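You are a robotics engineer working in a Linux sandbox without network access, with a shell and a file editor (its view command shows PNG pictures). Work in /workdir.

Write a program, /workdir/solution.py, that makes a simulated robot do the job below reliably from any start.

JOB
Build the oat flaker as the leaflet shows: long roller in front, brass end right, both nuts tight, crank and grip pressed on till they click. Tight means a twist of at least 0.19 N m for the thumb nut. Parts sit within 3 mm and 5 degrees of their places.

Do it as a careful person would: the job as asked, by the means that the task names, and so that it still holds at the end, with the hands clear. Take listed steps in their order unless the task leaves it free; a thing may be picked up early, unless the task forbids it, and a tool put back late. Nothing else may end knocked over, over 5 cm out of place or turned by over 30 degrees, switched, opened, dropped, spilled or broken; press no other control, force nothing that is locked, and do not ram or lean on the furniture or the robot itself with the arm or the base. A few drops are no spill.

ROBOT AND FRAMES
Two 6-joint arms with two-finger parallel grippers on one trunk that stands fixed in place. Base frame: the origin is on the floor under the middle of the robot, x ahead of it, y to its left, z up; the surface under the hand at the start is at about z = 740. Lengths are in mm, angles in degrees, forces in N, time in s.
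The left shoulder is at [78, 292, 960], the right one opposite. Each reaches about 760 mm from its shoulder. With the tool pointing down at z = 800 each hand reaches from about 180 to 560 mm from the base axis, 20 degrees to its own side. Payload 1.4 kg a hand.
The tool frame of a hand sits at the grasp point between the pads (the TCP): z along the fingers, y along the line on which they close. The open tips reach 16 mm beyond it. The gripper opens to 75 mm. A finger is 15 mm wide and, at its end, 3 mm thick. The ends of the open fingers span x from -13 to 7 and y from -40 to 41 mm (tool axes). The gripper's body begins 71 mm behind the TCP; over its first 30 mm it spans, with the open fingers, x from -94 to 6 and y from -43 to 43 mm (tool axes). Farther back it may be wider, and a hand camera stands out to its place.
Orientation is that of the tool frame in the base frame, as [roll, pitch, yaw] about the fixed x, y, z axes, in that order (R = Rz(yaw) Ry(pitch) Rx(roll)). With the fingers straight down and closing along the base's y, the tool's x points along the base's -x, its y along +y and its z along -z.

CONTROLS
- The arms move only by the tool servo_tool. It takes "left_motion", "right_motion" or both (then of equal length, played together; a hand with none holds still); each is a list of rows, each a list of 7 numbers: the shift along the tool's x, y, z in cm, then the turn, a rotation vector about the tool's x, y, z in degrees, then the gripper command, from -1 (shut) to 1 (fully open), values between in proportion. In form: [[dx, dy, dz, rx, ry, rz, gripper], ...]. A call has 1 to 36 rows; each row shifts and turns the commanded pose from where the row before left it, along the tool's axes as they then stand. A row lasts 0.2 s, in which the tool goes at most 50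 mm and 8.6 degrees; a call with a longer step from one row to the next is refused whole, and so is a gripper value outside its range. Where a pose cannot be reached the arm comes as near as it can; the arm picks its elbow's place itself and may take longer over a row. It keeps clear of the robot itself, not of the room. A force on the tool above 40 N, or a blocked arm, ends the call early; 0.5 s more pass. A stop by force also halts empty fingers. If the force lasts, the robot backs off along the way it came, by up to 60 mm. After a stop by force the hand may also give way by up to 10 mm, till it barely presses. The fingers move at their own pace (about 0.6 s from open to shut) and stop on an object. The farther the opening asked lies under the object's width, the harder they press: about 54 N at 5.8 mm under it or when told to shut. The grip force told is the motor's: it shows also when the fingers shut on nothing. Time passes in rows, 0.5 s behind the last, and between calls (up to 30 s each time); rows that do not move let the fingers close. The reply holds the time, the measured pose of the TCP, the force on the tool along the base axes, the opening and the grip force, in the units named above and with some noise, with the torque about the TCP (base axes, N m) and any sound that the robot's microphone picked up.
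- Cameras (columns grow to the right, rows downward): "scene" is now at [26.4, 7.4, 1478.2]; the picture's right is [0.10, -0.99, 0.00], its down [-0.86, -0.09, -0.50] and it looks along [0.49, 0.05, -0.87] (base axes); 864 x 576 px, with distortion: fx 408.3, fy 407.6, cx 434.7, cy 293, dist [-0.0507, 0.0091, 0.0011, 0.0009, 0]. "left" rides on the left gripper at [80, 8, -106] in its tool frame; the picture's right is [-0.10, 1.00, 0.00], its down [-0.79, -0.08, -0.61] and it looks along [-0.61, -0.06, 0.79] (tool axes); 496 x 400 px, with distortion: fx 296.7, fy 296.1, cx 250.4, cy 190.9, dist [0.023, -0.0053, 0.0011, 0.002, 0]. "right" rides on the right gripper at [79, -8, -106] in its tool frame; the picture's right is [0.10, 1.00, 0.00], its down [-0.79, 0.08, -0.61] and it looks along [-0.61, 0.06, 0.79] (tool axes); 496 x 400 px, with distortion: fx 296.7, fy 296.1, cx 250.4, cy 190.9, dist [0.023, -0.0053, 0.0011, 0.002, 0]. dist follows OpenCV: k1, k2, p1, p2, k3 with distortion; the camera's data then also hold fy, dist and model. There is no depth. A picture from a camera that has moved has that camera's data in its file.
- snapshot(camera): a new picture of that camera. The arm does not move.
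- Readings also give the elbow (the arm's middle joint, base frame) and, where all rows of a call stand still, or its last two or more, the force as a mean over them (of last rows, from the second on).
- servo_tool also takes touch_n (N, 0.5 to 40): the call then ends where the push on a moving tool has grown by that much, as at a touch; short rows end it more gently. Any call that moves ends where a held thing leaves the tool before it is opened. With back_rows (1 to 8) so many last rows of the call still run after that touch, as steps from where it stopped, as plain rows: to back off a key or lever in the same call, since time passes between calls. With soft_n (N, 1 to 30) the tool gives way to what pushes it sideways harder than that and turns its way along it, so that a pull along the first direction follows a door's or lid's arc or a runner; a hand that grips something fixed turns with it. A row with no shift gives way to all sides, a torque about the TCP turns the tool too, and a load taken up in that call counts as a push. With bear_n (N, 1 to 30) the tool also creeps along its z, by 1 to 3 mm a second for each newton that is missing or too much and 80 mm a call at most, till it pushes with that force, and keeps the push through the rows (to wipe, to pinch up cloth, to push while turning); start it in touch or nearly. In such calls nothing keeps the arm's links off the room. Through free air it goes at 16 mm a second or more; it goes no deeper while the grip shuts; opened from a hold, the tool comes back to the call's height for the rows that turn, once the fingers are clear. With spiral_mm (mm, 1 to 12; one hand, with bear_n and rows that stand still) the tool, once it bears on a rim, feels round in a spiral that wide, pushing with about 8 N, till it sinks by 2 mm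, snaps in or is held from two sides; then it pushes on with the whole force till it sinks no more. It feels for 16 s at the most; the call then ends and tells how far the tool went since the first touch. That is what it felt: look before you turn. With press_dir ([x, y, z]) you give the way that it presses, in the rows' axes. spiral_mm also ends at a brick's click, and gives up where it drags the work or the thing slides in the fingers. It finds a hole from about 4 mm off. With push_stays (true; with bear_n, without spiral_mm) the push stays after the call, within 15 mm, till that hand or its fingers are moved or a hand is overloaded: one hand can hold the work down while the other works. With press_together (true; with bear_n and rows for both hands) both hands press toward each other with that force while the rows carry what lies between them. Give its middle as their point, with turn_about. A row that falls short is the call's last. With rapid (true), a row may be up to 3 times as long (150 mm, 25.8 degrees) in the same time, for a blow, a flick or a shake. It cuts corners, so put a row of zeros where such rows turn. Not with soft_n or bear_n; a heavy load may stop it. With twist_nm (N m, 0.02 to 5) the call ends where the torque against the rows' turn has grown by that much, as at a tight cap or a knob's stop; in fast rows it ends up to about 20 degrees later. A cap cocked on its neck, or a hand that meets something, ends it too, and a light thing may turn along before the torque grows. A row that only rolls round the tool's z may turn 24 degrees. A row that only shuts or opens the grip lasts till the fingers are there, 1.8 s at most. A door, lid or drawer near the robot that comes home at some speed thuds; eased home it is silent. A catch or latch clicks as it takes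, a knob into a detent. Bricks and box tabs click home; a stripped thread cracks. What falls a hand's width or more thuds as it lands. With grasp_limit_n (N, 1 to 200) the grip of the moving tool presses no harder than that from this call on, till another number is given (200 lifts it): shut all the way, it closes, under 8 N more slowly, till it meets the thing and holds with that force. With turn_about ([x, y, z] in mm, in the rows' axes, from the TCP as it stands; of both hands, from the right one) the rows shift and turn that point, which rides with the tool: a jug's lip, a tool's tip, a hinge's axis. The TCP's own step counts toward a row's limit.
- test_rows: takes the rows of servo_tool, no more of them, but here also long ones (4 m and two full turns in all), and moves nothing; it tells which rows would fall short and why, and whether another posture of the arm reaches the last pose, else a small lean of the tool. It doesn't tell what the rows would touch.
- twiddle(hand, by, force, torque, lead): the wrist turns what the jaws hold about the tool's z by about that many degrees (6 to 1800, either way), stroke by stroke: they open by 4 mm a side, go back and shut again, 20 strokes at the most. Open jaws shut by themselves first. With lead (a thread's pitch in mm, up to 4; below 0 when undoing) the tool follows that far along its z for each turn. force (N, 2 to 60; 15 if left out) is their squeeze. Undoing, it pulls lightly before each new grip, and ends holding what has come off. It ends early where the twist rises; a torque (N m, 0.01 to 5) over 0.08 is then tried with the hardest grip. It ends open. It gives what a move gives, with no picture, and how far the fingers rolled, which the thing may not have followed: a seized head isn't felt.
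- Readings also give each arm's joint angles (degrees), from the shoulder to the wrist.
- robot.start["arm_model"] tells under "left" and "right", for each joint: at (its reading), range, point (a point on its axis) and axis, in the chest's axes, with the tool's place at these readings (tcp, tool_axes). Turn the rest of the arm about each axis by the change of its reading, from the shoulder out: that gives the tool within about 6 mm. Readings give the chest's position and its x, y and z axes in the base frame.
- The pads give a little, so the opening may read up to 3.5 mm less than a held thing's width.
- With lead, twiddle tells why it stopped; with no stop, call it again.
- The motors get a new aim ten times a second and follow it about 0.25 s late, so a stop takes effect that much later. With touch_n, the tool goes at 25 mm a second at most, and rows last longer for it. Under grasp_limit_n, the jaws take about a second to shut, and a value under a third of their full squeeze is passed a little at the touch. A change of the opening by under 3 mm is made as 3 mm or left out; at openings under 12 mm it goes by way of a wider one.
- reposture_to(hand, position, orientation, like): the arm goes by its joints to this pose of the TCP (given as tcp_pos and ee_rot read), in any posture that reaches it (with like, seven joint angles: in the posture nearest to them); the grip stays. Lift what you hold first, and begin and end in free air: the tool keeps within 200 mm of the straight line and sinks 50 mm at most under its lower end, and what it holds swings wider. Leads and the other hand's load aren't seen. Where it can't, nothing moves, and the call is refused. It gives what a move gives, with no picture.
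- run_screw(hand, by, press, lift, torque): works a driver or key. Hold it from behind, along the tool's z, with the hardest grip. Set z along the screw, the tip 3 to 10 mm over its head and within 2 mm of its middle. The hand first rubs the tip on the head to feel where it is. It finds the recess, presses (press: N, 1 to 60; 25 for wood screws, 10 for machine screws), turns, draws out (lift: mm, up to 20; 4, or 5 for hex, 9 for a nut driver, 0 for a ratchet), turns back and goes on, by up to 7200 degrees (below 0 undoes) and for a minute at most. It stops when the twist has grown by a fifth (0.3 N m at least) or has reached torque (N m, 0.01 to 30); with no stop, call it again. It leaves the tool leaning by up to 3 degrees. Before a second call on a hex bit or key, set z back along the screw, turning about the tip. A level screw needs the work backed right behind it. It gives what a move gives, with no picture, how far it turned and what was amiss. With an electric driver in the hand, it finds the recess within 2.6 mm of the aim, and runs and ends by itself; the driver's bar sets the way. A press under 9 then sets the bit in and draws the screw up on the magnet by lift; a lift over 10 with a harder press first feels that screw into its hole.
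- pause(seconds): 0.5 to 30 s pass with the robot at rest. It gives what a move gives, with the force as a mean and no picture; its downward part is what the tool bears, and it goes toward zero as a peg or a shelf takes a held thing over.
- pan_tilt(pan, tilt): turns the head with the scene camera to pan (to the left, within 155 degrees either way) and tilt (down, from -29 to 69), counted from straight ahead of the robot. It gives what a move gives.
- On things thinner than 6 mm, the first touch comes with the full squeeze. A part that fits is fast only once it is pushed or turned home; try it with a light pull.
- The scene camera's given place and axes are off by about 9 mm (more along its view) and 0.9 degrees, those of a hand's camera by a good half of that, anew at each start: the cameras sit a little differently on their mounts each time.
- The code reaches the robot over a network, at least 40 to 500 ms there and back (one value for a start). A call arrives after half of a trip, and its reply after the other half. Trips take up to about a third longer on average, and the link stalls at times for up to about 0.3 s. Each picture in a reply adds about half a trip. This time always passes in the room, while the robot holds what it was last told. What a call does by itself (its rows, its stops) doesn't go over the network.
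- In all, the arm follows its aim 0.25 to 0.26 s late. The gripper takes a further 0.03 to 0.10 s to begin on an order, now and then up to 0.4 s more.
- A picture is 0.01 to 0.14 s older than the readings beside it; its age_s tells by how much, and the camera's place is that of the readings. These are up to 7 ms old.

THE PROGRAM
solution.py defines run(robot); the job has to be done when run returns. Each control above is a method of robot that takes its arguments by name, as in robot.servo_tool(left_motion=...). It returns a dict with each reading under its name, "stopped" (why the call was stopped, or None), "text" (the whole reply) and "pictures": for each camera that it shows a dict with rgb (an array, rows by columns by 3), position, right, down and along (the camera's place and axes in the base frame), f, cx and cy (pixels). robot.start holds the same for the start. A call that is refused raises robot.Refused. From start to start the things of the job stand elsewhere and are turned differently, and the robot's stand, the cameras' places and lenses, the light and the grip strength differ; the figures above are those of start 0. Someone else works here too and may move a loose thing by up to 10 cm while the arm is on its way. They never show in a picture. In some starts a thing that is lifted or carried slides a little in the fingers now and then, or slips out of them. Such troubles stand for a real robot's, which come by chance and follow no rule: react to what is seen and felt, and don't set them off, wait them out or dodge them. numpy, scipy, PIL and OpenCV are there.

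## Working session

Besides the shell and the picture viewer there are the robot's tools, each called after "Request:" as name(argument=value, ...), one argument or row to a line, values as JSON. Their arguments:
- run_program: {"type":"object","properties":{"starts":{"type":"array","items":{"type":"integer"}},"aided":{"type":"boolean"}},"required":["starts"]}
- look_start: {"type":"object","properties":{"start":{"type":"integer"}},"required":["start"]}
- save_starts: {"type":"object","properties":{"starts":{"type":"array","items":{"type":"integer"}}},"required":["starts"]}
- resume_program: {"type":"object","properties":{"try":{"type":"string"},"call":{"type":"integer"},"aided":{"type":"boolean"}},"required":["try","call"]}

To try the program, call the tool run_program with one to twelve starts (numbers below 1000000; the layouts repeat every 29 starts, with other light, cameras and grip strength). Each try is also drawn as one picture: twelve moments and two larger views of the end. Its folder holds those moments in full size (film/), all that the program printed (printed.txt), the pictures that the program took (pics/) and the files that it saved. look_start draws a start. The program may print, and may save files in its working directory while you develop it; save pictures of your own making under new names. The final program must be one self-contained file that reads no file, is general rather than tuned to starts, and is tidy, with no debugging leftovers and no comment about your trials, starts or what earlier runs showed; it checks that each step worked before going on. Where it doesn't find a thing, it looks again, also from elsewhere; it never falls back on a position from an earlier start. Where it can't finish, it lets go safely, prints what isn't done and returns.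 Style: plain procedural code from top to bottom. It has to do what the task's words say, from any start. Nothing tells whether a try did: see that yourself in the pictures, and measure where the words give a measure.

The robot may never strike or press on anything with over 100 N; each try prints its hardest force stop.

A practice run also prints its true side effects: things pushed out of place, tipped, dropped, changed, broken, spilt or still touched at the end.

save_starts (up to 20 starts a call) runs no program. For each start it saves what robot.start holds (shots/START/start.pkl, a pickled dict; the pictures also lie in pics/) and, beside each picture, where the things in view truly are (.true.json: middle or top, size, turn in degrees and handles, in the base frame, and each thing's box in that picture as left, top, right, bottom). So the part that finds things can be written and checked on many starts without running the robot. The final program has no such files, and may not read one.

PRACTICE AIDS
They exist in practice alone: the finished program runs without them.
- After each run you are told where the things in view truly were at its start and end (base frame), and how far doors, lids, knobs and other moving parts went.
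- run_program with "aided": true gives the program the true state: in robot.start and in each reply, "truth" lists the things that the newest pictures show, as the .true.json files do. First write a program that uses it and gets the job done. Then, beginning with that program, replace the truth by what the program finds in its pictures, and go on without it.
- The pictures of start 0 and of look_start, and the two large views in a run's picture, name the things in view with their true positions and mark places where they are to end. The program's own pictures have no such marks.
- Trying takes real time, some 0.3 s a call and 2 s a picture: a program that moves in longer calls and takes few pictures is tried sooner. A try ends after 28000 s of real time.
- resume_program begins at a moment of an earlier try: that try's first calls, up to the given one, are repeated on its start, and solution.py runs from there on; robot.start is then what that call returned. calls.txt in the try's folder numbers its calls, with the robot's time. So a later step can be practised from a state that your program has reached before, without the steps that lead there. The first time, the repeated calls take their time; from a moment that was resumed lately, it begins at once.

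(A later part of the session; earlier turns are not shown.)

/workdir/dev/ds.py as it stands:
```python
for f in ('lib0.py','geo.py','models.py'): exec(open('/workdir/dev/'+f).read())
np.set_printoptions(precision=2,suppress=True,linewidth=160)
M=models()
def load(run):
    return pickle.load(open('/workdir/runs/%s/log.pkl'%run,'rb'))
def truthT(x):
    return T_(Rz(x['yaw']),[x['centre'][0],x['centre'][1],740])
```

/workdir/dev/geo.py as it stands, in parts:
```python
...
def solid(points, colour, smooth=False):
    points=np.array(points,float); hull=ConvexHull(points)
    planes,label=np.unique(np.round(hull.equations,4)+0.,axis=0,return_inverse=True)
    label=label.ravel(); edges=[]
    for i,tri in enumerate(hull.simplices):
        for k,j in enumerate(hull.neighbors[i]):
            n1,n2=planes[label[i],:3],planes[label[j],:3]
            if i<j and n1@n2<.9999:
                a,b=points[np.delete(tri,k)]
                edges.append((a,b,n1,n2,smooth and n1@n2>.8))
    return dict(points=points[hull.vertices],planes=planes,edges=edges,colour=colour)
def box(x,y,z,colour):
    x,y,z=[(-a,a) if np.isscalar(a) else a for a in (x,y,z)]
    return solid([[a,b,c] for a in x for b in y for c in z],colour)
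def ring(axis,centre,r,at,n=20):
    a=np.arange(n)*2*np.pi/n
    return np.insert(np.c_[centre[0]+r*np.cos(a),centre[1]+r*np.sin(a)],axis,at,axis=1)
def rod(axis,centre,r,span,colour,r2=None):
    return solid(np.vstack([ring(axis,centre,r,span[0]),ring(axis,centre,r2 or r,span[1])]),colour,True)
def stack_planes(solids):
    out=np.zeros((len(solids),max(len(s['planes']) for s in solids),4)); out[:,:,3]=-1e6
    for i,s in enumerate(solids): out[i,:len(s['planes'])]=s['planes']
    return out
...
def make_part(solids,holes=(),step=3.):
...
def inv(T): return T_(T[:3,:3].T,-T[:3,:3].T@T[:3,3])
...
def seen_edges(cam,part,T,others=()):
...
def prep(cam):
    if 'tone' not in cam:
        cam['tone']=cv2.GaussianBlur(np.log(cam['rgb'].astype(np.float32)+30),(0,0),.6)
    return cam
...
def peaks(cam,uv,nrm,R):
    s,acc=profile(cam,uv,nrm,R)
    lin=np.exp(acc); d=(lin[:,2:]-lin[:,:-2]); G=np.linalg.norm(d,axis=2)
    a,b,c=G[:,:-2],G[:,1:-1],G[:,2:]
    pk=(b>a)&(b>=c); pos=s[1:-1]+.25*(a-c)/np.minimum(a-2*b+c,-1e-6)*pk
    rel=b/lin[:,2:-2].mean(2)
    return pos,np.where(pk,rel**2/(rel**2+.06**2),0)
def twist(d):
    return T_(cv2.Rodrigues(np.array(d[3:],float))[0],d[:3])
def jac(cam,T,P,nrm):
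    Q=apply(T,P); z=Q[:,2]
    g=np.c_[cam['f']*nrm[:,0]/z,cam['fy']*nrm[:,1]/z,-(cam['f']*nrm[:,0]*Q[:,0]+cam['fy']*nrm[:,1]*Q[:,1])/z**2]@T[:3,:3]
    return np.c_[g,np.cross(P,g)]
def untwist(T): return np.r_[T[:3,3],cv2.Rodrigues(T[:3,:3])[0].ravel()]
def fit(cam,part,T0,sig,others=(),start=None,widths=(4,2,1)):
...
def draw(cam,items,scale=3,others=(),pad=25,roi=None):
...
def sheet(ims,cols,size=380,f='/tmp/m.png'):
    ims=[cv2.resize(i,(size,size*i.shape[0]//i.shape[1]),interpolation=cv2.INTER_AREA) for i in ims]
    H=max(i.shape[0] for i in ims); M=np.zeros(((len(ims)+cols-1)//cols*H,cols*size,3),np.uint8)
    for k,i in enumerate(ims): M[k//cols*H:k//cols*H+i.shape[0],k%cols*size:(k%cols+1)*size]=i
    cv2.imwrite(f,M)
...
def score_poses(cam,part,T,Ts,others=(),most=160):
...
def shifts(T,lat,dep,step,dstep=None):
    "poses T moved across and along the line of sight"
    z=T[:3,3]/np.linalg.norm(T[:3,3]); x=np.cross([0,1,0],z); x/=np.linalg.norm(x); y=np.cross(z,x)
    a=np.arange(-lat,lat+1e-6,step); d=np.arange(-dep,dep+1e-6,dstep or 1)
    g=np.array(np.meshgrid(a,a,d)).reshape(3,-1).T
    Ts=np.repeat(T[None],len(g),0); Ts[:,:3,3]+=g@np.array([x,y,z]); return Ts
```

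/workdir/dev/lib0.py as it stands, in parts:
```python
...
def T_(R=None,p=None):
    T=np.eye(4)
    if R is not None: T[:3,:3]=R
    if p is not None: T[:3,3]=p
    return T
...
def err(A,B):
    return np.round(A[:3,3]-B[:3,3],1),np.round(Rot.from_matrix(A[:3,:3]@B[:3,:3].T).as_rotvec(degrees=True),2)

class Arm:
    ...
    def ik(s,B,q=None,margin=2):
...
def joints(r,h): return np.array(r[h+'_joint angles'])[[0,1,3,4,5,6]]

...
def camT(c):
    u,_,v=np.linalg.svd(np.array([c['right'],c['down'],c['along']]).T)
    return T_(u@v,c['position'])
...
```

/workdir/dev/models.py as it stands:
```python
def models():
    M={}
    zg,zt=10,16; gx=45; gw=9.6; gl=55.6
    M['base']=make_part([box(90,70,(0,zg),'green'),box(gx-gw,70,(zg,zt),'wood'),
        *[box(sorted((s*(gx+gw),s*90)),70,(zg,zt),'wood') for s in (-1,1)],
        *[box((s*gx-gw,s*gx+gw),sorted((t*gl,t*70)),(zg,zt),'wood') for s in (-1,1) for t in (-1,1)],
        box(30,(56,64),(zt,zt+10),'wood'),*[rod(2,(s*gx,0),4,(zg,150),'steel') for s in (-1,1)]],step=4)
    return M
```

View /tmp/m.png

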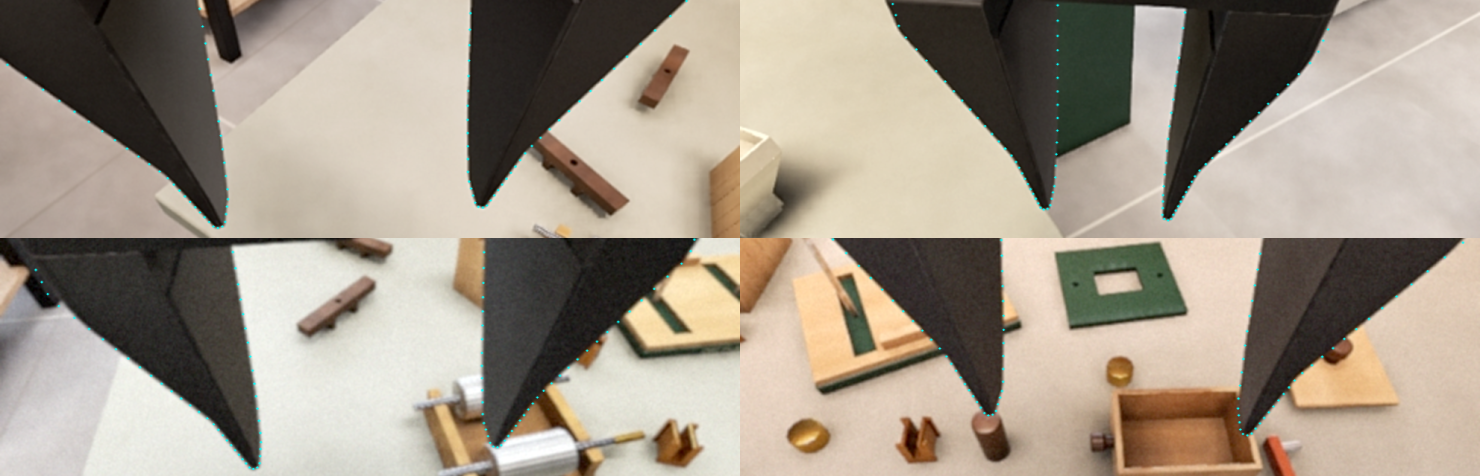

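```bash
cd /workdir/dev; cat >> geo.py <<'E'
MOUNT={'right':np.array([[0.0976,-0.7872,-0.6089,79.5],[0.9952,0.0772,0.0597,-7.8],[0,-0.6118,0.791,-105.8],[0,0,0,1]])}
MOUNT['left']=np.diag([1,-1,1,1.])@MOUNT['right']@np.diag([-1,1,1,1.])
FINGER=np.array([[6.55,2.5,15.94],[7.74,6.65,-12.86],[8.61,23.29,-55.11],[4.43,24.97,-60.0],[5.79,-0.03,15.97],[-4.84,-0.03,15.98],[-18.23,-0.11,0.09],[-36.24,1.11,-19.99],[-54.53,2.05,-41.99]])
FSEG=[(0,1,10),(1,2,14),(2,3,3),(0,4,2),(4,5,4),(5,6,5),(6,7,6),(7,8,6)]
def finger_outline(w):
    P=[];t=[]
    for s in (-1,1):
        U=FINGER*[1,s,1]+[0,s*w/2,0]
        for a,b,n in FSEG:
            f=(np.arange(n)+.5)[:,None]/n; P.append(U[a]+(U[b]-U[a])*f); t.append(np.tile((U[b]-U[a])/np.linalg.norm(U[b]-U[a]),(n,1)))
    P=np.vstack(P); t=np.vstack(t)
    return dict(edge=np.c_[P,t,np.zeros((len(P),7)),np.arange(len(P)),np.full(len(P),3.)],mid=np.zeros(3),radius=0)
_gc={}
def gripper_shade(w,h):
    k=(round(w),h)
    if k not in _gc:
        S=[]; m=1 if h=='left' else -1
        tip=np.array([[7,-.6,17],[7.5,3.5,17],[-5.5,-.6,17],[-5.5,3.5,17],[8.7,7.7,-13],[8.7,-.6,-13],[-31,-.6,-13],[-31,7,-13]])
        root=np.vstack([tip[4:],[[9.5,24.5,-55],[9.5,0,-55],[-68,0,-55],[-68,20,-55],[9.5,26,-66],[9.5,0,-66],[-94,0,-66],[-94,22,-66]]])
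        for s in (-1,1):
            for P in (tip,root): S.append(solid(P*[1,s,1]+[0,s*w/2,0],'dark'))
        S.append(box((-20,9.5),sorted((m*(w/2-38),m*(w/2+27))),(-80,-62),'dark'))
        S.append(box((-94,-2),48,(-110,-70),'dark'))
        _gc[k]=dict(planes=stack_planes(S),mid=np.array([-40,0,-45.]),radius=130,solids=S)
    return _gc[k]
def mount_from(c,h,w):
    p=finger_outline(w); T=inv(MOUNT[h])
    Ts=shifts(T,12,21,.75,3); S=Ts[score_poses(c,p,T,Ts).argmax()]
    return fit(c,p,T,np.array([6,6,6,.3,.3,.3]),start=S,widths=(3,2,1))[:2]
E
cat >> ds.py <<'E'
def tri_edges(part,views,minw=1.5):
    "views: (cam,T,others); prints measured offsets of each model edge"
    acc={}
    for c,T,oth in views:
        idx,uv,nrm,L=seen_edges(c,part,T,oth)
        if len(idx)<3: continue
        pos,st=peaks(c,uv,nrm,5); sc=st*np.exp(-.5*(pos/2.5)**2); j=sc.argmax(1); i=np.arange(len(j)); r=pos[i,j]; q=sc[i,j]
        J=jac(c,T,part['edge'][idx,:3],nrm)[:,:3]
        for e,Ji,ri,qi,Li in zip(part['edge'][idx,13].astype(int),J,r,q,L): acc.setdefault(e,[]).append((*Ji,ri,qi*min(Li/6,1)))
    for e in sorted(acc):
        A=np.array(acc[e]); a,b=part['E'][e]
        if np.linalg.norm(a-b)<minw: continue
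        d=np.zeros(3); w=A[:,4]
        for it in range(8):
            H=A[:,:3].T@(A[:,:3]*w[:,None])+.5*np.eye(3); d=np.linalg.solve(H,A[:,:3].T@(w*A[:,3])); w=A[:,4]/(1+((A[:,3]-A[:,:3]@d)/.6)**2)
        if w.sum()>8: print(a.round(1),b.round(1),'off',d.round(2),'sd',(2*np.sqrt(np.diag(np.linalg.inv(H))))[np.abs(a-b)<1e-3].round(1),'n %.0f/%.0f'%(w.sum(),len(w)))
E
cat > basefit.py <<'E'
exec(open('ds.py').read())
views=[];out=[];ims=[]
for run in ('006_start11','006_start24','006_start1'):
    log,am,mv=load(run); mt={}
    for l in log:
        h=l['h']; c=l['pic']
        if l['tag']=='fingers' and h not in mt: mt[h]=mount_from(c,h,75)[0]
        if l['tag']!='base': continue
        b=[x for x in l['truth'] if x['name']=='flaker base'][0]; B=truthT(b)
        T=mt[h]@MOUNT[h]@inv(camT(c))@B; oth=[(gripper_shade(75,h),mt[h])]
        Ts=shifts(T,24,20,1.5,10); sc=score_poses(c,M['base'],T,Ts,oth); c.pop('resp')
        best=max((fit(c,M['base'],T,np.array([30,30,30,5,5,5.]),oth,start=Ts[k],widths=(5,3,2,1)) for k in np.argsort(-sc)[[0,3,10,30]]),key=lambda x:x[1])
        views.append((c,best[0],oth)); out.append(dict(run=run,h=h,T=best[0],q=best[1],H=best[2]['H'],B=B,mt=mt[h],read=camT(c)@inv(MOUNT[h]),r=l['r'],am=am[h]))
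        ims.append(draw(c,[(M['base'],best[0])],3,oth))
print(np.array([o['q'] for o in out]))
pickle.dump(out,open('/tmp/bfit.pkl','wb'))
tri_edges(M['base'],[v for v,o in zip(views,out) if o['q']>.45])
sheet(ims[28:56:4][:6],3,500)
E
time python3 basefit.py
```

```text
[0.57 0.53 0.52 0.5  0.53 0.6  0.48 0.42 0.41 0.57 0.54 0.54 0.51 0.56 0.6  0.58 0.47 0.47 0.61 0.47 0.42 0.51 0.64 0.42 0.51 0.59 0.48 0.6  0.53 0.49 0.5
 0.5  0.59 0.55 0.53 0.48 0.39 0.64 0.49 0.61 0.43 0.48 0.57 0.6  0.58 0.53 0.52 0.45 0.5  0.44 0.5  0.56 0.48 0.59 0.52 0.63 0.47 0.5  0.54 0.56 0.44 0.41
 0.58 0.46 0.5  0.42 0.41 0.5  0.55 0.46 0.42 0.41 0.41 0.41 0.48 0.5  0.47 0.4  0.57 0.5  0.56 0.52 0.54 0.55]
[-90.  70.   0.] [-90. -70.   0.] off [ 0.67  0.04 -2.66] sd [0.3 1. ] n 104/357
[90. 70.  0.] [-90.  70.   0.] off [ 0.   -0.43  0.02] sd [0.5 2.8] n 17/45
[ 90. -70.   0.] [-90. -70.   0.] off [ 0.04 -0.13 -0.66] sd [0.2 0.5] n 736/2531
[90. 70.  0.] [ 90. -70.   0.] off [-0.19  0.08 -2.71] sd [0.3 0.4] n 252/1019
[ 90. -70.  10.] [ 90. -70.   0.] off [-0.63  0.6   0.  ] sd [0.7 0.8] n 21/108
[-90. -70.  10.] [-90. -70.   0.] off [ 0.54  0.23 -0.  ] sd [0.7 0.9] n 20/107
[ 90. -70.  10.] [-90. -70.  10.] off [ 0.1   0.25 -0.57] sd [0.2 0.3] n 1029/2701
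[90. 70.  0.] [90. 70. 10.] off [-0.04  0.95  0.  ] sd [1.  1.1] n 14/65
[ 90. -70.  10.] [90. 70. 10.] off [-0.15  0.04 -0.07] sd [0.2 0.3] n 418/1112
[-90.  70.  10.] [-90.  70.   0.] off [0.08 0.08 0.  ] sd [0.9 1.9] n 8/25
[-90.  70.  10.] [-90. -70.  10.] off [-0.11  0.01  0.14] sd [0.2 0.8] n 110/395
[-90.  70.  10.] [90. 70. 10.] off [ 0.   -0.02  0.  ] sd [0.5 2.8] n 18/45
[-35.4  70.   10. ] [-35.4 -70.   10. ] off [-0.13 -0.02  0.72] sd [0.2 0.9] n 138/493
[ 35.4 -70.   10. ] [-35.4 -70.   10. ] off [ 0.05  0.09 -0.12] sd [0.2 0.5] n 421/1116
[35.4 70.  10. ] [ 35.4 -70.   10. ] off [ 0.02  0.   -0.43] sd [0.2 0.4] n 330/999
[ 35.4 -70.   16. ] [-35.4 -70.   16. ] off [-0.18 -0.26  2.01] sd [0.2 0.5] n 398/1206
[ 35.4 -70.   16. ] [35.4 70.  16. ] off [ 0.73 -0.    0.11] sd [0.1 0.2] n 641/1671
[-35.4  70.   16. ] [-35.4 -70.   16. ] off [-0.56 -0.05  0.33] sd [0.1 0.2] n 614/1691
[-35.4  70.   16. ] [35.4 70.  16. ] off [-0.   -0.02 -0.56] sd [0.6 1.2] n 51/360
[-54.6 -70.   10. ] [-90. -70.  10.] off [ 0.03  0.37 -0.89] sd [0.5 0.9] n 115/300
[-54.6  70.   10. ] [-54.6 -70.   10. ] off [-0.33  0.03  0.57] sd [0.2 0.4] n 265/1247
[-90. -70.  16.] [-90. -70.  10.] off [0.25 0.48 0.  ] sd [0.8 1. ] n 12/114
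[-54.6 -70.   16. ] [-90. -70.  16.] off [-0.04 -0.04  1.63] sd [0.4 0.7] n 181/572
[-54.6 -70.   16. ] [-54.6  70.   16. ] off [-0.06 -0.04  0.18] sd [0.1 0.2] n 585/1607
[-90.  70.  16.] [-90. -70.  16.] off [ 0.47 -0.02 -0.29] sd [0.1 0.2] n 444/2192
[-90.  70.  16.] [-54.6  70.   16. ] off [-0.01 -0.46  1.23] sd [0.9 1.1] n 72/519
[54.6 70.  10. ] [ 54.6 -70.   10. ] off [-0.01  0.02  5.3 ] sd [0.2 0.8] n 185/736
[ 90. -70.  10.] [ 54.6 -70.   10. ] off [-0.01  0.19 -0.51] sd [0.4 0.8] n 117/288
[ 90. -70.  16.] [ 90. -70.  10.] off [-0.42  0.56  0.  ] sd [0.7 0.8] n 14/116
[ 90. -70.  16.] [ 54.6 -70.   16. ] off [-0.04 -0.21  1.9 ] sd [0.3 0.6] n 188/556
[90. 70. 10.] [90. 70. 16.] off [-0.    0.07  0.  ] sd [1.1 1.1] n 9/71
[ 90. -70.  16.] [90. 70. 16.] off [-0.38 -0.05  0.07] sd [0.1 0.2] n 602/2227
[54.6 70.  16. ] [ 54.6 -70.   16. ] off [ 0.23 -0.05 -0.26] sd [0.1 0.2] n 604/1692
[54.6 70.  16. ] [90. 70. 16.] off [-0.01 -0.17  1.22] sd [0.6 0.9] n 75/560
[-35.4 -70.   10. ] [-54.6 -70.   10. ] off [ 0.02  0.4  -0.99] sd [0.5 0.9] n 118/308
[-35.4 -70.   16. ] [-54.6 -70.   16. ] off [-0.05  0.01  1.58] sd [0.5 0.9] n 110/335
[-54.6 -55.6  16. ] [-35.4 -55.6  16. ] off [-0.01 -0.96  1.12] sd [0.5 0.9] n 114/335
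[-35.4  55.6  10. ] [-54.6  55.6  10. ] off [ 0.   -0.15 -0.48] sd [1.6 1.8] n 21/232
[-35.4  55.6  16. ] [-54.6  55.6  16. ] off [-0.01  0.71  1.34] sd [1.1 1.3] n 59/285
[-54.6  70.   16. ] [-35.4  70.   16. ] off [-0.   -0.05  0.75] sd [1.1 1.3] n 34/284
[ 54.6 -70.   10. ] [ 35.4 -70.   10. ] off [ 0.01  0.29 -0.69] sd [0.4 0.9] n 116/301
[ 54.6 -70.   16. ] [ 35.4 -70.   16. ] off [-0.04 -0.26  1.97] sd [0.4 0.8] n 107/329
[ 35.4 -55.6  16. ] [ 54.6 -55.6  16. ] off [-0.03 -0.99  1.26] sd [0.5 0.9] n 108/334
[54.6 55.6 10. ] [35.4 55.6 10. ] off [-0.    0.06 -0.85] sd [1.2 1.6] n 22/262
[54.6 55.6 16. ] [35.4 55.6 16. ] off [0.   0.51 1.89] sd [0.9 1.2] n 68/303
[35.4 70.  16. ] [54.6 70.  16. ] off [-0.   -0.08  1.16] sd [0.8 1.2] n 40/300
[-30.  64.  16.] [-30.  56.  16.] off [ 0.39 -0.    0.38] sd [1. 2.] n 9/38
[30. 56. 16.] [-30.  56.  16.] off [-0.02 -1.05 -0.37] sd [0.9 0.9] n 192/943
[30. 64. 16.] [30. 56. 16.] off [-0.23  0.    0.32] sd [1.  1.3] n 23/73
[30. 56. 26.] [30. 56. 16.] off [ 0.54 -1.75 -0.  ] sd [0.6 1.3] n 21/117
[-30.  56.  26.] [-30.  56.  16.] off [-0.44 -1.02  0.  ] sd [0.7 1.2] n 22/120
[30. 56. 26.] [-30.  56.  26.] off [-0.02 -3.19  2.37] sd [0.7 0.7] n 250/957
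[30. 64. 16.] [30. 64. 26.] off [-0.4  -1.25  0.  ] sd [1.1 1.2] n 14/74
[30. 56. 26.] [30. 64. 26.] off [-0.55  0.    1.26] sd [0.9 1.1] n 23/119
[-30.  64.  26.] [30. 64. 26.] off [-0.02 -1.19  1.99] sd [0.8 1. ] n 122/956
[-48.8  -1.2 150. ] [-48.8  -1.2  10. ] off [ 0.48  0.49 -0.  ] sd [0.7 2.3] n 47/171
[-48.2  -2.4  10. ] [-48.2  -2.4 150. ] off [ 0.3  -0.02 -0.02] sd [1.  1.5] n 111/554
[-47.4  -3.2 150. ] [-47.4  -3.2  10. ] off [ 0.47  0.2  -0.  ] sd [2.1 1.4] n 27/103
[-46.2  -3.8  10. ] [-46.2  -3.8 150. ] off [-0.59  0.95  0.  ] sd [2.2 0.8] n 87/420
[-45.  -4. 150.] [-45.  -4.  10.] off [ 0.54  0.49 -0.  ] sd [2.2 0.4] n 47/210
[-43.8  -3.8  10. ] [-43.8  -3.8 150. ] off [-0.06  1.65  0.  ] sd [2.5 0.8] n 27/105
[-41.2  -1.2 150. ] [-41.2  -1.2  10. ] off [-1.06 -0.02 -0.  ] sd [0.8 2.4] n 29/170
[-41.   0. 150.] [-41.   0.  10.] off [-1.21  0.52 -0.  ] sd [0.2 2. ] n 80/397
[-41.8  -2.4  10. ] [-41.8  -2.4 150. ] off [-0.73  0.48  0.  ] sd [1.5 2.4] n 24/105
[-45.   4. 150.] [-45.   4.  10.] off [-0.19  0.04 -0.  ] sd [2.5 0.5] n 28/105
[-43.8   3.8  10. ] [-43.8   3.8 150. ] off [-1.52 -0.4   0.01] sd [1.8 0.6] n 121/521
[-49.   0. 150.] [-49.   0.  10.] off [ 0.47  0.67 -0.  ] sd [0.2 1.8] n 110/359
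[-48.8   1.2  10. ] [-48.8   1.2 150. ] off [ 0.42 -0.69  0.  ] sd [0.8 2.5] n 33/152
[-41.2   1.2 150. ] [-41.2   1.2  10. ] off [-1.26 -0.86 -0.01] sd [0.8 2.1] n 48/272
[-41.8   2.4  10. ] [-41.8   2.4 150. ] off [-1.32 -0.65  0.  ] sd [1.4 2. ] n 46/410
[-42.6   3.2 150. ] [-42.6   3.2  10. ] off [-1.07 -1.19 -0.  ] sd [2.1 1.5] n 26/104
[-46.2   3.8 150. ] [-46.2   3.8  10. ] off [ 0.12 -0.31 -0.  ] sd [2.4 0.8] n 35/105
[-47.4   3.2  10. ] [-47.4   3.2 150. ] off [ 0.18 -0.22  0.  ] sd [2.3 1.8] n 12/35
[-48.2   2.4  10. ] [-48.2   2.4 150. ] off [ 1.07 -0.57  0.  ] sd [1.4 2.5] n 21/105
[ 48.8  -1.2 150. ] [48.8 -1.2 10. ] off [-0.55 -0.62 -0.01] sd [0.7 1.9] n 90/341
[ 49.   0. 150.] [49.  0. 10.] off [-0.44  0.89 -0.  ] sd [0.2 1.9] n 96/350
[ 48.2  -2.4 150. ] [48.2 -2.4 10. ] off [-0.8  -0.62 -0.  ] sd [1.3 1.8] n 90/350
[ 47.4  -3.2 150. ] [47.4 -3.2 10. ] off [-0.05  0.06  0.  ] sd [2.3 1.9] n 9/35
[46.2 -3.8 10. ] [ 46.2  -3.8 150. ] off [-1.01  0.92 -0.  ] sd [2.6 1. ] n 21/105
[ 41.2  -1.2 150. ] [41.2 -1.2 10. ] off [ 1.27  0.47 -0.  ] sd [0.7 2.1] n 61/350
[41.8 -2.4 10. ] [ 41.8  -2.4 150. ] off [1.21 0.72 0.  ] sd [1.5 2.4] n 14/70
[47.4  3.2 10. ] [ 47.4   3.2 150. ] off [ 0.05 -1.05  0.01] sd [1.7 1.2] n 70/273
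[ 48.2   2.4 150. ] [48.2  2.4 10. ] off [-0.4  -0.25 -0.  ] sd [1.6 2.4] n 9/35
[ 42.6  -3.2 150. ] [42.6 -3.2 10. ] off [0.71 0.98 0.01] sd [1.8 1.2] n 63/280
[ 43.8  -3.8 150. ] [43.8 -3.8 10. ] off [ 0.56  1.37 -0.  ] sd [1.9 0.6] n 88/350
[ 45.  -4. 150.] [45. -4. 10.] off [-0.31  0.5   0.  ] sd [2.4 0.5] n 29/105
[ 41.   0. 150.] [41.  0. 10.] off [ 1.14  0.62 -0.  ] sd [0.3 2.3] n 55/313
[41.2  1.2 10. ] [ 41.2   1.2 150. ] off [ 1.56 -0.83 -0.01] sd [0.7 2.2] n 51/331
[ 43.8   3.8 150. ] [43.8  3.8 10. ] off [-0.49 -0.76 -0.  ] sd [2.4 1. ] n 27/105
[ 45.   4. 150.] [45.  4. 10.] off [ 1.24 -0.83 -0.  ] sd [2.3 0.5] n 22/105
[ 48.8   1.2 150. ] [48.8  1.2 10. ] off [-0.46 -0.31 -0.01] sd [0.6 1.8] n 83/349
[41.8  2.4 10. ] [ 41.8   2.4 150. ] off [ 1.33 -1.59 -0.  ] sd [1.3 2. ] n 56/350
[ 46.2   3.8 150. ] [46.2  3.8 10. ] off [ 0.11 -0.61  0.01] sd [1.8 0.6] n 109/350
real	0m20.117s
user	0m18.855s
sys	0m1.530s
```

View /tmp/m.png

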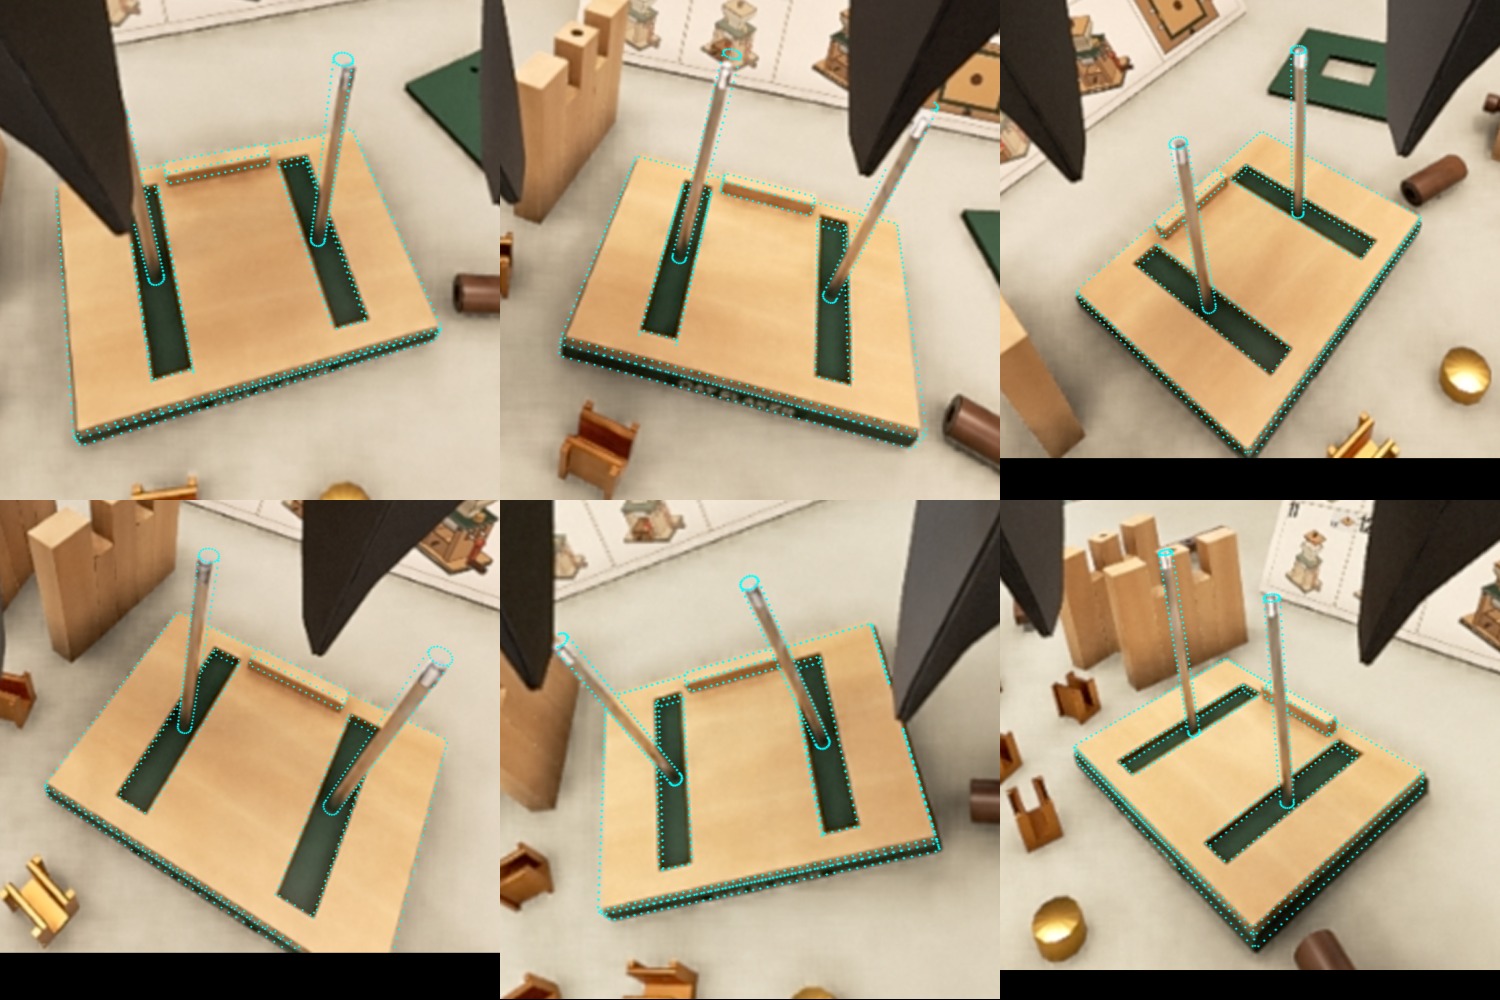

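```bash
cd /workdir/dev; python3 - <<'E'
s=open('geo.py').read()
s=s.replace("edges.append((a,b,n1,n2,smooth and n1@n2>.8))","edges.append((a,b,n1,n2,smooth and n1@n2>.8)); ids.append(np.delete(tri,k))").replace("label=label.ravel(); edges=[]","label=label.ravel(); edges=[]; ids=[]")
s=s.replace("edges=edges,colour=colour)","edges=edges,colour=colour,raw=points,ids=ids)")
open('geo.py','w').write(s)
E
cat >> ds.py <<'E'
def sample_moves(fn,p,free,part):
    "d(sample position)/d(param)"
    S0,H0=fn(p); e=part['edge']; eid=e[:,13].astype(int); out=[]
    for k in free:
        S1,H1=fn({**p,k:p[k]+.05}); da=[];db=[]
        for s0,s1 in zip(S0,S1):
            d=(s1['raw']-s0['raw'])/.05
            for a,b in s0['ids']: da.append(d[a]); db.append(d[b])
        n=len(da); D=np.zeros((len(e),3)); m=eid<n
        A=np.array([x[0] for x in part['E']])[eid[m]]; B=np.array([x[1] for x in part['E']])[eid[m]]
        f=(np.linalg.norm(e[m,:3]-A,axis=1)/np.linalg.norm(B-A,axis=1))[:,None]
        D[m]=np.array(da)[eid[m]]*(1-f)+np.array(db)[eid[m]]*f
        for j,(h0,h1) in enumerate(zip(H0,H1)): D[eid==n+j]=(ring(*h1,12)-ring(*h0,12))/.05
        out.append(D)
    return np.stack(out,-1)
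def fit_dims(fn,p,free,views,step=3,widths=(3,2.5,2,1.5,1.2,1,.8,.8),sig=(15,15,15,3,3,3)):
    "views: dicts c,T,oth,(T0,sig)"
    p=dict(p); p0=dict(p)
    for v in views: v.setdefault('T0',v['T'].copy()); prep(v['c'])
    for w in widths:
        part=make_part(*fn(p),step=step); D=sample_moves(fn,p,free,part); ms=[]
        for v in views:
            idx,uv,nrm,L=seen_edges(v['c'],part,v['T'],v['oth'])
            if len(idx)<8: v['q']=0; continue
            pos,st=peaks(v['c'],uv,nrm,int(2.5*w+1)); J=jac(v['c'],v['T'],part['edge'][idx,:3],nrm)
            ms.append([v,pos,st,J,np.einsum('ni,nik->nk',J[:,:3],D[idx]),np.minimum(L/6,1),np.zeros(6)])
        dp=np.zeros(len(free))
        for it in range(3):
            Hs=np.eye(len(free))/9; gs=-(np.array([p[k]-p0[k] for k in free])+dp)/9; back=[]
            for v,pos,st,J,K,b,x in ms:
                r=pos-(J@x+K@dp)[:,None]; sc=st*np.exp(-.5*(r/w)**2); k=sc.argmax(1); i=np.arange(len(k)); r=r[i,k]; wt=sc[i,k]*b/max(w,.7)**2
                v['q']=(sc[i,k]*b).sum()/b.sum(); sg=v.get('sig',sig); W=np.diag(1/np.r_[sg[:3],np.radians(sg[3:])]**2)
                A=np.linalg.inv(J.T@(J*wt[:,None])+W); B=J.T@(K*wt[:,None]); g=J.T@(wt*r)-W@(untwist(inv(v['T0'])@v['T'])+x)
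                Hs+=K.T@(K*wt[:,None])-B.T@A@B; gs+=K.T@(wt*r)-B.T@A@g; back.append((A,B,g))
            d=np.linalg.solve(Hs,gs); dp+=d
            for m,(A,B,g) in zip(ms,back): m[6]+=A@(g-B@d)
        for m in ms: m[0]['T']=m[0]['T']@twist(m[6])
        for k,d in zip(free,dp): p[k]+=d
    sd=np.sqrt(np.diag(np.linalg.inv(Hs)))
    print(' '.join('%s=%.2f(%.2f)'%(k,p[k],s) for k,s in zip(free,sd)),'| q %.2f n %d'%(np.median([v['q'] for v in views]),len(views)))
    return p,make_part(*fn(p),step=step)
E
cat > pm.py <<'E'
def both(f): return [f(s) for s in (-1,1)]
def span(s,a,b): return sorted((s*a,s*b))
def base_fn(p):
    zg,zt,gx,gw,gl=p['zg'],p['zt'],p['gx'],p['gw'],p['gl']; X,Y=p['X'],p['Y']
    return [box(X,Y,(0,zg),'green'),box(gx-gw,Y,(zg,zt),'wood'),
        *[box(span(s,gx+gw,X),Y,(zg,zt),'wood') for s in (-1,1)],
        *[box((s*gx-gw,s*gx+gw),span(t,gl,Y),(zg,zt),'wood') for s in (-1,1) for t in (-1,1)],
        box(p['bx'],(p['b0'],p['b1']),(zt,p['bz']),'wood'),*[rod(2,(s*p['rx'],0),p['rr'],(zg,p['rz']),'steel') for s in (-1,1)]],[]
PB=dict(zg=12,zt=20,gx=45,gw=9.6,gl=55.6,X=90,Y=70,bx=30,b0=54,b1=62,bz=30,rx=45,rr=3,rz=149)
E
cat > basefit2.py <<'E'
exec(open('ds.py').read()); exec(open('pm.py').read())
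out=pickle.load(open('/tmp/bfit.pkl','rb'))
cs=[l['pic'] for run in ('006_start11','006_start24','006_start1') for l in load(run)[0] if l['tag']=='base']
views=[dict(c=c,T=o['T']@T_(p=[0,0,-2]),oth=[(gripper_shade(75,o['h']),o['mt'])]) for c,o in zip(cs,out)]
free=[k for k in PB if k!='X']
p,part=fit_dims(base_fn,PB,free,views,4)
p,part=fit_dims(base_fn,p,free,views,4)
for o,v in zip(out,views): o['T']=v['T']; o['q']=v['q']; o['H']=fit(v['c'],part,v['T'],np.array([30,30,30,5,5,5.]),v['oth'],widths=(1,))[2]['H']
print(np.array([o['q'] for o in out]))
pickle.dump(out,open('/tmp/bfit2.pkl','wb'))
sheet([draw(v['c'],[(part,v['T'])],4,v['oth'],pad=8) for v in views[28:56:4][:3]],3,530)
E
time python3 basefit2.py
```

```text
zg=13.24(0.06) zt=20.20(0.06) gx=46.05(0.02) gw=9.59(0.02) gl=56.51(0.04) Y=70.00(0.03) bx=30.13(0.07) b0=52.30(0.06) b1=61.94(0.10) bz=31.72(0.10) rx=46.07(0.02) rr=2.89(0.01) rz=151.49(0.13) | q 0.74 n 84
zg=13.30(0.06) zt=20.24(0.06) gx=46.05(0.02) gw=9.60(0.02) gl=56.49(0.04) Y=69.95(0.03) bx=30.13(0.07) b0=52.29(0.06) b1=61.93(0.10) bz=31.76(0.10) rx=46.06(0.02) rr=2.88(0.01) rz=151.62(0.13) | q 0.74 n 84
[0.79 0.68 0.7  0.78 0.75 0.79 0.72 0.65 0.7  0.76 0.64 0.66 0.62 0.78 0.81 0.74 0.72 0.77 0.82 0.71 0.66 0.74 0.82 0.65 0.75 0.79 0.7  0.82 0.81 0.71 0.75
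 0.77 0.8  0.78 0.8  0.67 0.66 0.83 0.74 0.83 0.76 0.7  0.79 0.74 0.82 0.78 0.77 0.71 0.74 0.7  0.74 0.76 0.74 0.79 0.73 0.84 0.66 0.76 0.75 0.75 0.64 0.64
 0.77 0.71 0.75 0.73 0.68 0.71 0.72 0.65 0.66 0.65 0.62 0.68 0.69 0.65 0.71 0.64 0.68 0.74 0.74 0.7  0.77 0.72]
real	0m16.499s
user	0m15.839s
sys	0m3.054s
```

View /tmp/m.png

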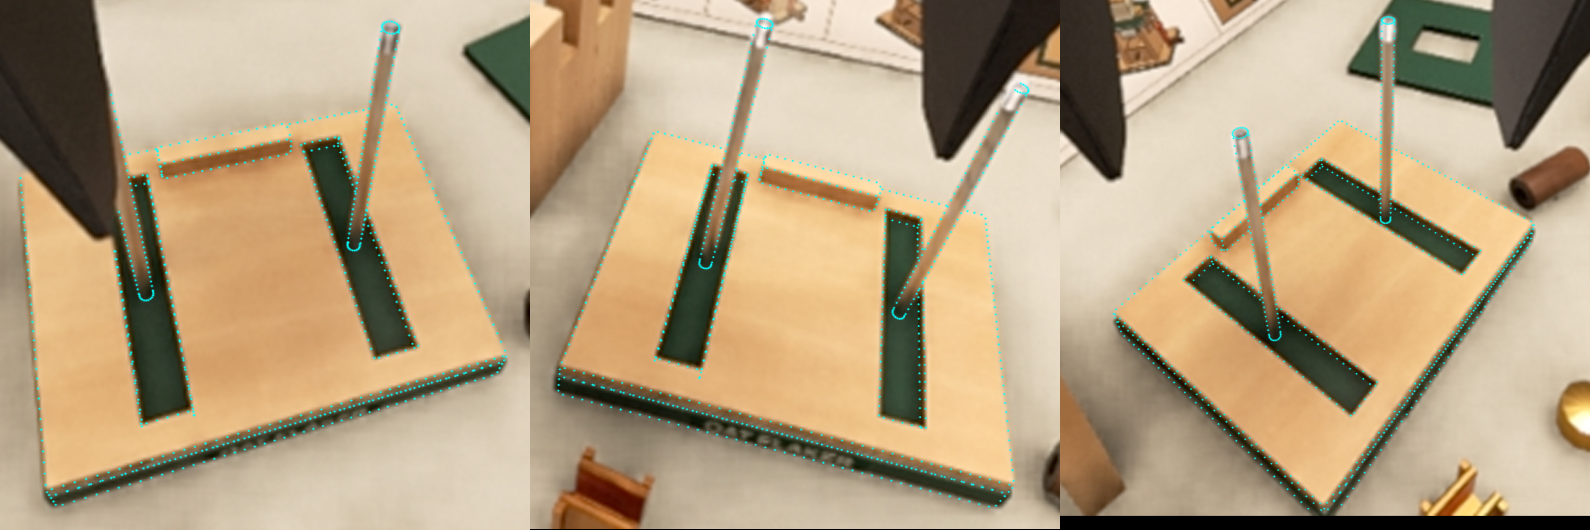

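```bash
cd /workdir/dev; cat > kin.py <<'E'
exec(open('ds.py').read())
out=pickle.load(open('/tmp/bfit2.pkl','rb'))
for k in range(0,84,14):
    print(out[k]['run'],out[k]['h'])
    for o in out[k:k+14]:
        a=Arm(o['am'],np.array([0,0,960.]))
        Tt=o['B']@T_(p=[0,0,-1.3])@inv(o['T'])@o['mt']
        q=a.ik(o['read'],joints(o['r'],o['h']),0)[0]; qt=a.ik(Tt,q,-10)[0]
        if k in (0,14,56): print(q.round(0),qt-q,*err(Tt,o['read']))
E
python3 kin.py
```

```text
006_start11 left
[31. 29. 69. 78. 84. 15.] [ 0.95 -2.45  2.06 -1.12  1.71 -0.29] [-4.1  1.3  5.6] [ 0.67 -2.22 -1.11]
[ -4.  29.  72.  79.  57. -77.] [-0.8  -0.48 -1.96  2.28  1.25 -2.43] [-0.2  9.4 10.4] [ 1.36 -1.36 -1.25]
[ 15. -24. 132.  41.  78. -19.] [-0.22 -3.23  0.36  1.69  0.85 -1.43] [-6.   6.2  7.7] [ 1.03 -1.79 -0.53]
[13. 17. 91. 60. 71. 41.] [ 0.56 -2.49  1.19 -0.25  1.47 -0.72] [-4.9  1.9  7.1] [ 1.13 -2.09 -0.9 ]
[ 26.   4. 107.  52.  88.  39.] [ 1.14 -2.35  0.71  0.46  1.83 -0.01] [-5.5  1.3  7.7] [ 1.02 -1.83 -0.57]
[36. 10. 95. 54. 88. 46.] [ 1.43 -1.93  0.45  0.42  2.02 -0.03] [-5.9  0.1  7.9] [ 0.89 -1.98 -0.71]
[ 46.  36.  60.  78. 107.  47.] [ 1.58 -0.67 -0.27  0.52  1.83  0.5 ] [-5.2 -4.1  6.5] [ 0.79 -1.67 -0.88]
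[ 19.   9.  96.  52.  84. -44.] [-0.07 -2.36  1.38 -0.3   0.64 -1.31] [-3.5  4.4  7.6] [ 0.57 -1.69 -0.89]
[ 23.  15.  87.  65.  86. -24.] [ 0.04 -2.71  1.93 -0.79  0.91 -1.08] [-3.6  5.   7.2] [ 0.4  -1.96 -0.86]
[ 41.   8.  89.  70. 101.  18.] [ 1.82 -1.54 -0.09  0.92  1.92  0.54] [-6.6 -0.8  8.8] [ 0.75 -1.77 -0.85]
[ 31.   2. 110.  45.  88.  -6.] [ 0.53 -3.6   3.91 -2.7   0.89 -1.05] [-5.6  3.9  1.1] [-0.21 -2.72 -1.11]
[34. 20. 81. 70. 92. 64.] [ 3.11 -3.13  4.49 -3.31  4.19  1.98] [-9.3 -4.5 -2.2] [ 1.85 -3.9  -0.43]
[25. 27. 78. 70. 90. 58.] [  0.05   7.26 -13.48   9.15   0.66  -0.77] [14.5 -4.8 10.4] [ 1.9   2.34 -0.78]
[25. 14. 85. 71. 76. -7.] [ 0.99 -2.01  0.5   0.17  1.71 -0.23] [-4.3  1.2  7.8] [ 0.96 -1.99 -0.87]
006_start11 right
[ 22.  39.  59.  77.  63. -75.] [ 0.38 -0.32 -1.87  1.93  3.22 -1.99] [ 2.8 -6.3  8.6] [-2.71 -2.3   1.85]
[ 24.  18.  89.  56.  68. -43.] [ 0.45 -1.61  1.25 -0.58  2.52 -1.86] [ 0.4 -5.6  3.1] [-2.02 -2.64  1.37]
[37. 30. 66. 71. 77. 54.] [ 1.39 -0.05 -2.25  1.97  3.28 -1.03] [-2.  -0.3  6.2] [-2.36 -2.54  1.62]
[ 57.  41.  55.  68. 102.  15.] [ 1.52 -0.02 -1.08  1.1   3.06 -1.04] [-2.8  0.9  6.4] [-1.92 -2.59  1.66]
[ 28.  17.  84.  62.  70. -22.] [ 0.88 -0.86 -1.69  2.55  2.97 -1.85] [-1.5 -5.3 10.3] [-2.65 -2.13  1.7 ]
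[ 57.  36.  57.  80. 107.  13.] [ 1.61 -1.15  0.89 -0.19  3.   -0.95] [-2.9 -0.4  6.6] [-1.53 -2.69  2.15]
[ 63.  35.  59.  77. 115. -22.] [ 1.88 -1.58  2.15 -0.92  3.36 -0.53] [-5.2  0.3  6.9] [-1.4  -3.09  1.83]
[33. 13. 95. 49. 76. -4.] [ 1.18 -1.89  0.76  0.49  3.01 -1.61] [-3.4 -4.6  5.7] [-2.28 -2.69  1.45]
[55. 38. 49. 77. 92. 64.] [ 1.93  0.56 -2.53  1.7   3.48 -0.74] [-4.7  2.6  5.1] [-1.84 -3.04  1.66]
[ 57.  19.  82.  59. 113. -22.] [ 1.62 -1.43  1.04 -0.04  3.11 -1.09] [-4.2 -1.8  8.7] [-1.76 -2.74  1.46]
[29. 19. 91. 51. 63. -8.] [ 0.93 -1.57  0.21  1.    2.86 -1.85] [-2.5 -4.4  4.9] [-2.24 -2.63  1.55]
[ 21.  11. 101.  47.  61. -34.] [ 0.34 -1.85  0.07  1.63  2.64 -2.44] [-2.2 -7.8  6.8] [-2.56 -2.37  1.41]
[32. 22. 76. 67. 70. 46.] [ 1.27 -3.05  3.25 -2.02  3.28 -1.09] [-5.8 -4.1  0.2] [-1.72 -3.68  1.35]
[ 23.  15.  88.  57.  66. -29.] [ 0.53 -1.2  -0.99  2.06  2.74 -2.03] [-1.4 -6.5  8.9] [-2.58 -2.12  1.36]
006_start24 left
006_start24 right
006_start1 left
[ 13. -12. 124.  37.  79. -17.] [-0.52 -3.83  1.39  0.66 -0.26 -2.62] [-6.9  5.5  9.3] [ 0.59 -2.46 -1.8 ]
[11. 29. 75. 64. 71. 42.] [ 0.52 -2.8   1.9  -0.93  0.69 -1.8 ] [-5.7  0.1  9.1] [ 0.58 -2.57 -2.02]
[22. 16. 93. 54. 88. 40.] [ 0.8  -2.73  1.34 -0.25  0.74 -1.32] [-6.4  0.   9.9] [ 0.41 -1.97 -1.82]
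[31. 22. 79. 58. 88. 45.] [ 1.29 -2.52  1.76 -1.01  1.3  -1.02] [-6.9 -2.   8.3] [ 0.42 -2.36 -1.75]
[ 16.  21.  82.  55.  84. -43.] [ 0.09 -2.44  1.    0.01  0.13 -2.33] [-3.2  2.  12.2] [ 0.5  -1.87 -2.18]
[ 20.  28.  70.  69.  86. -24.] [-0.02 -3.2   2.89 -1.66  0.03 -2.12] [-3.5  3.1  8.6] [-0.2  -2.19 -2.02]
[ 35.  20.  74.  73. 101.  16.] [ 1.28 -1.91  0.28  0.34  0.71 -0.98] [-6.5 -2.1 10.6] [ 0.1  -1.43 -2.04]
[27. 13. 97. 47. 87. -6.] [ 0.94 -2.67  1.21  0.01  0.7  -1.56] [-6.1 -0.3 10.3] [ 0.44 -1.93 -2.09]
[29. 34. 60. 77. 92. 63.] [ 0.92 -1.92  0.76 -0.39  0.62 -1.2 ] [-4.9 -2.6 10. ] [-0.04 -1.7  -2.  ]
[22. 41. 56. 78. 90. 59.] [ 0.97 -3.08  3.22 -2.07  0.86 -1.23] [-5.5 -2.6  7.9] [ 0.19 -2.14 -2.1 ]
[21. 27. 67. 75. 76. -6.] [ 0.79 -2.34  0.94 -0.29  0.79 -1.48] [-4.3 -0.4 10.1] [ 0.24 -2.27 -2.05]
[ 48.  34.  67.  75. 118.  77.] [ 2.04 -1.06  0.72 -0.11  1.19  0.07] [-9.4 -7.2  5.1] [ 0.42 -1.21 -1.89]
[ 47.  14.  94.  57. 113.  47.] [ 2.2  -1.73  0.48  0.58  1.14 -0.11] [-10.3  -4.5   8.4] [ 0.27 -1.26 -2.  ]
[ 32.  18.  84.  65. 104. -52.] [ 0.77 -3.9   3.56 -2.02  0.12 -1.5 ] [-7.3 -0.   8.2] [-0.69 -1.93 -2.16]
006_start1 right
```

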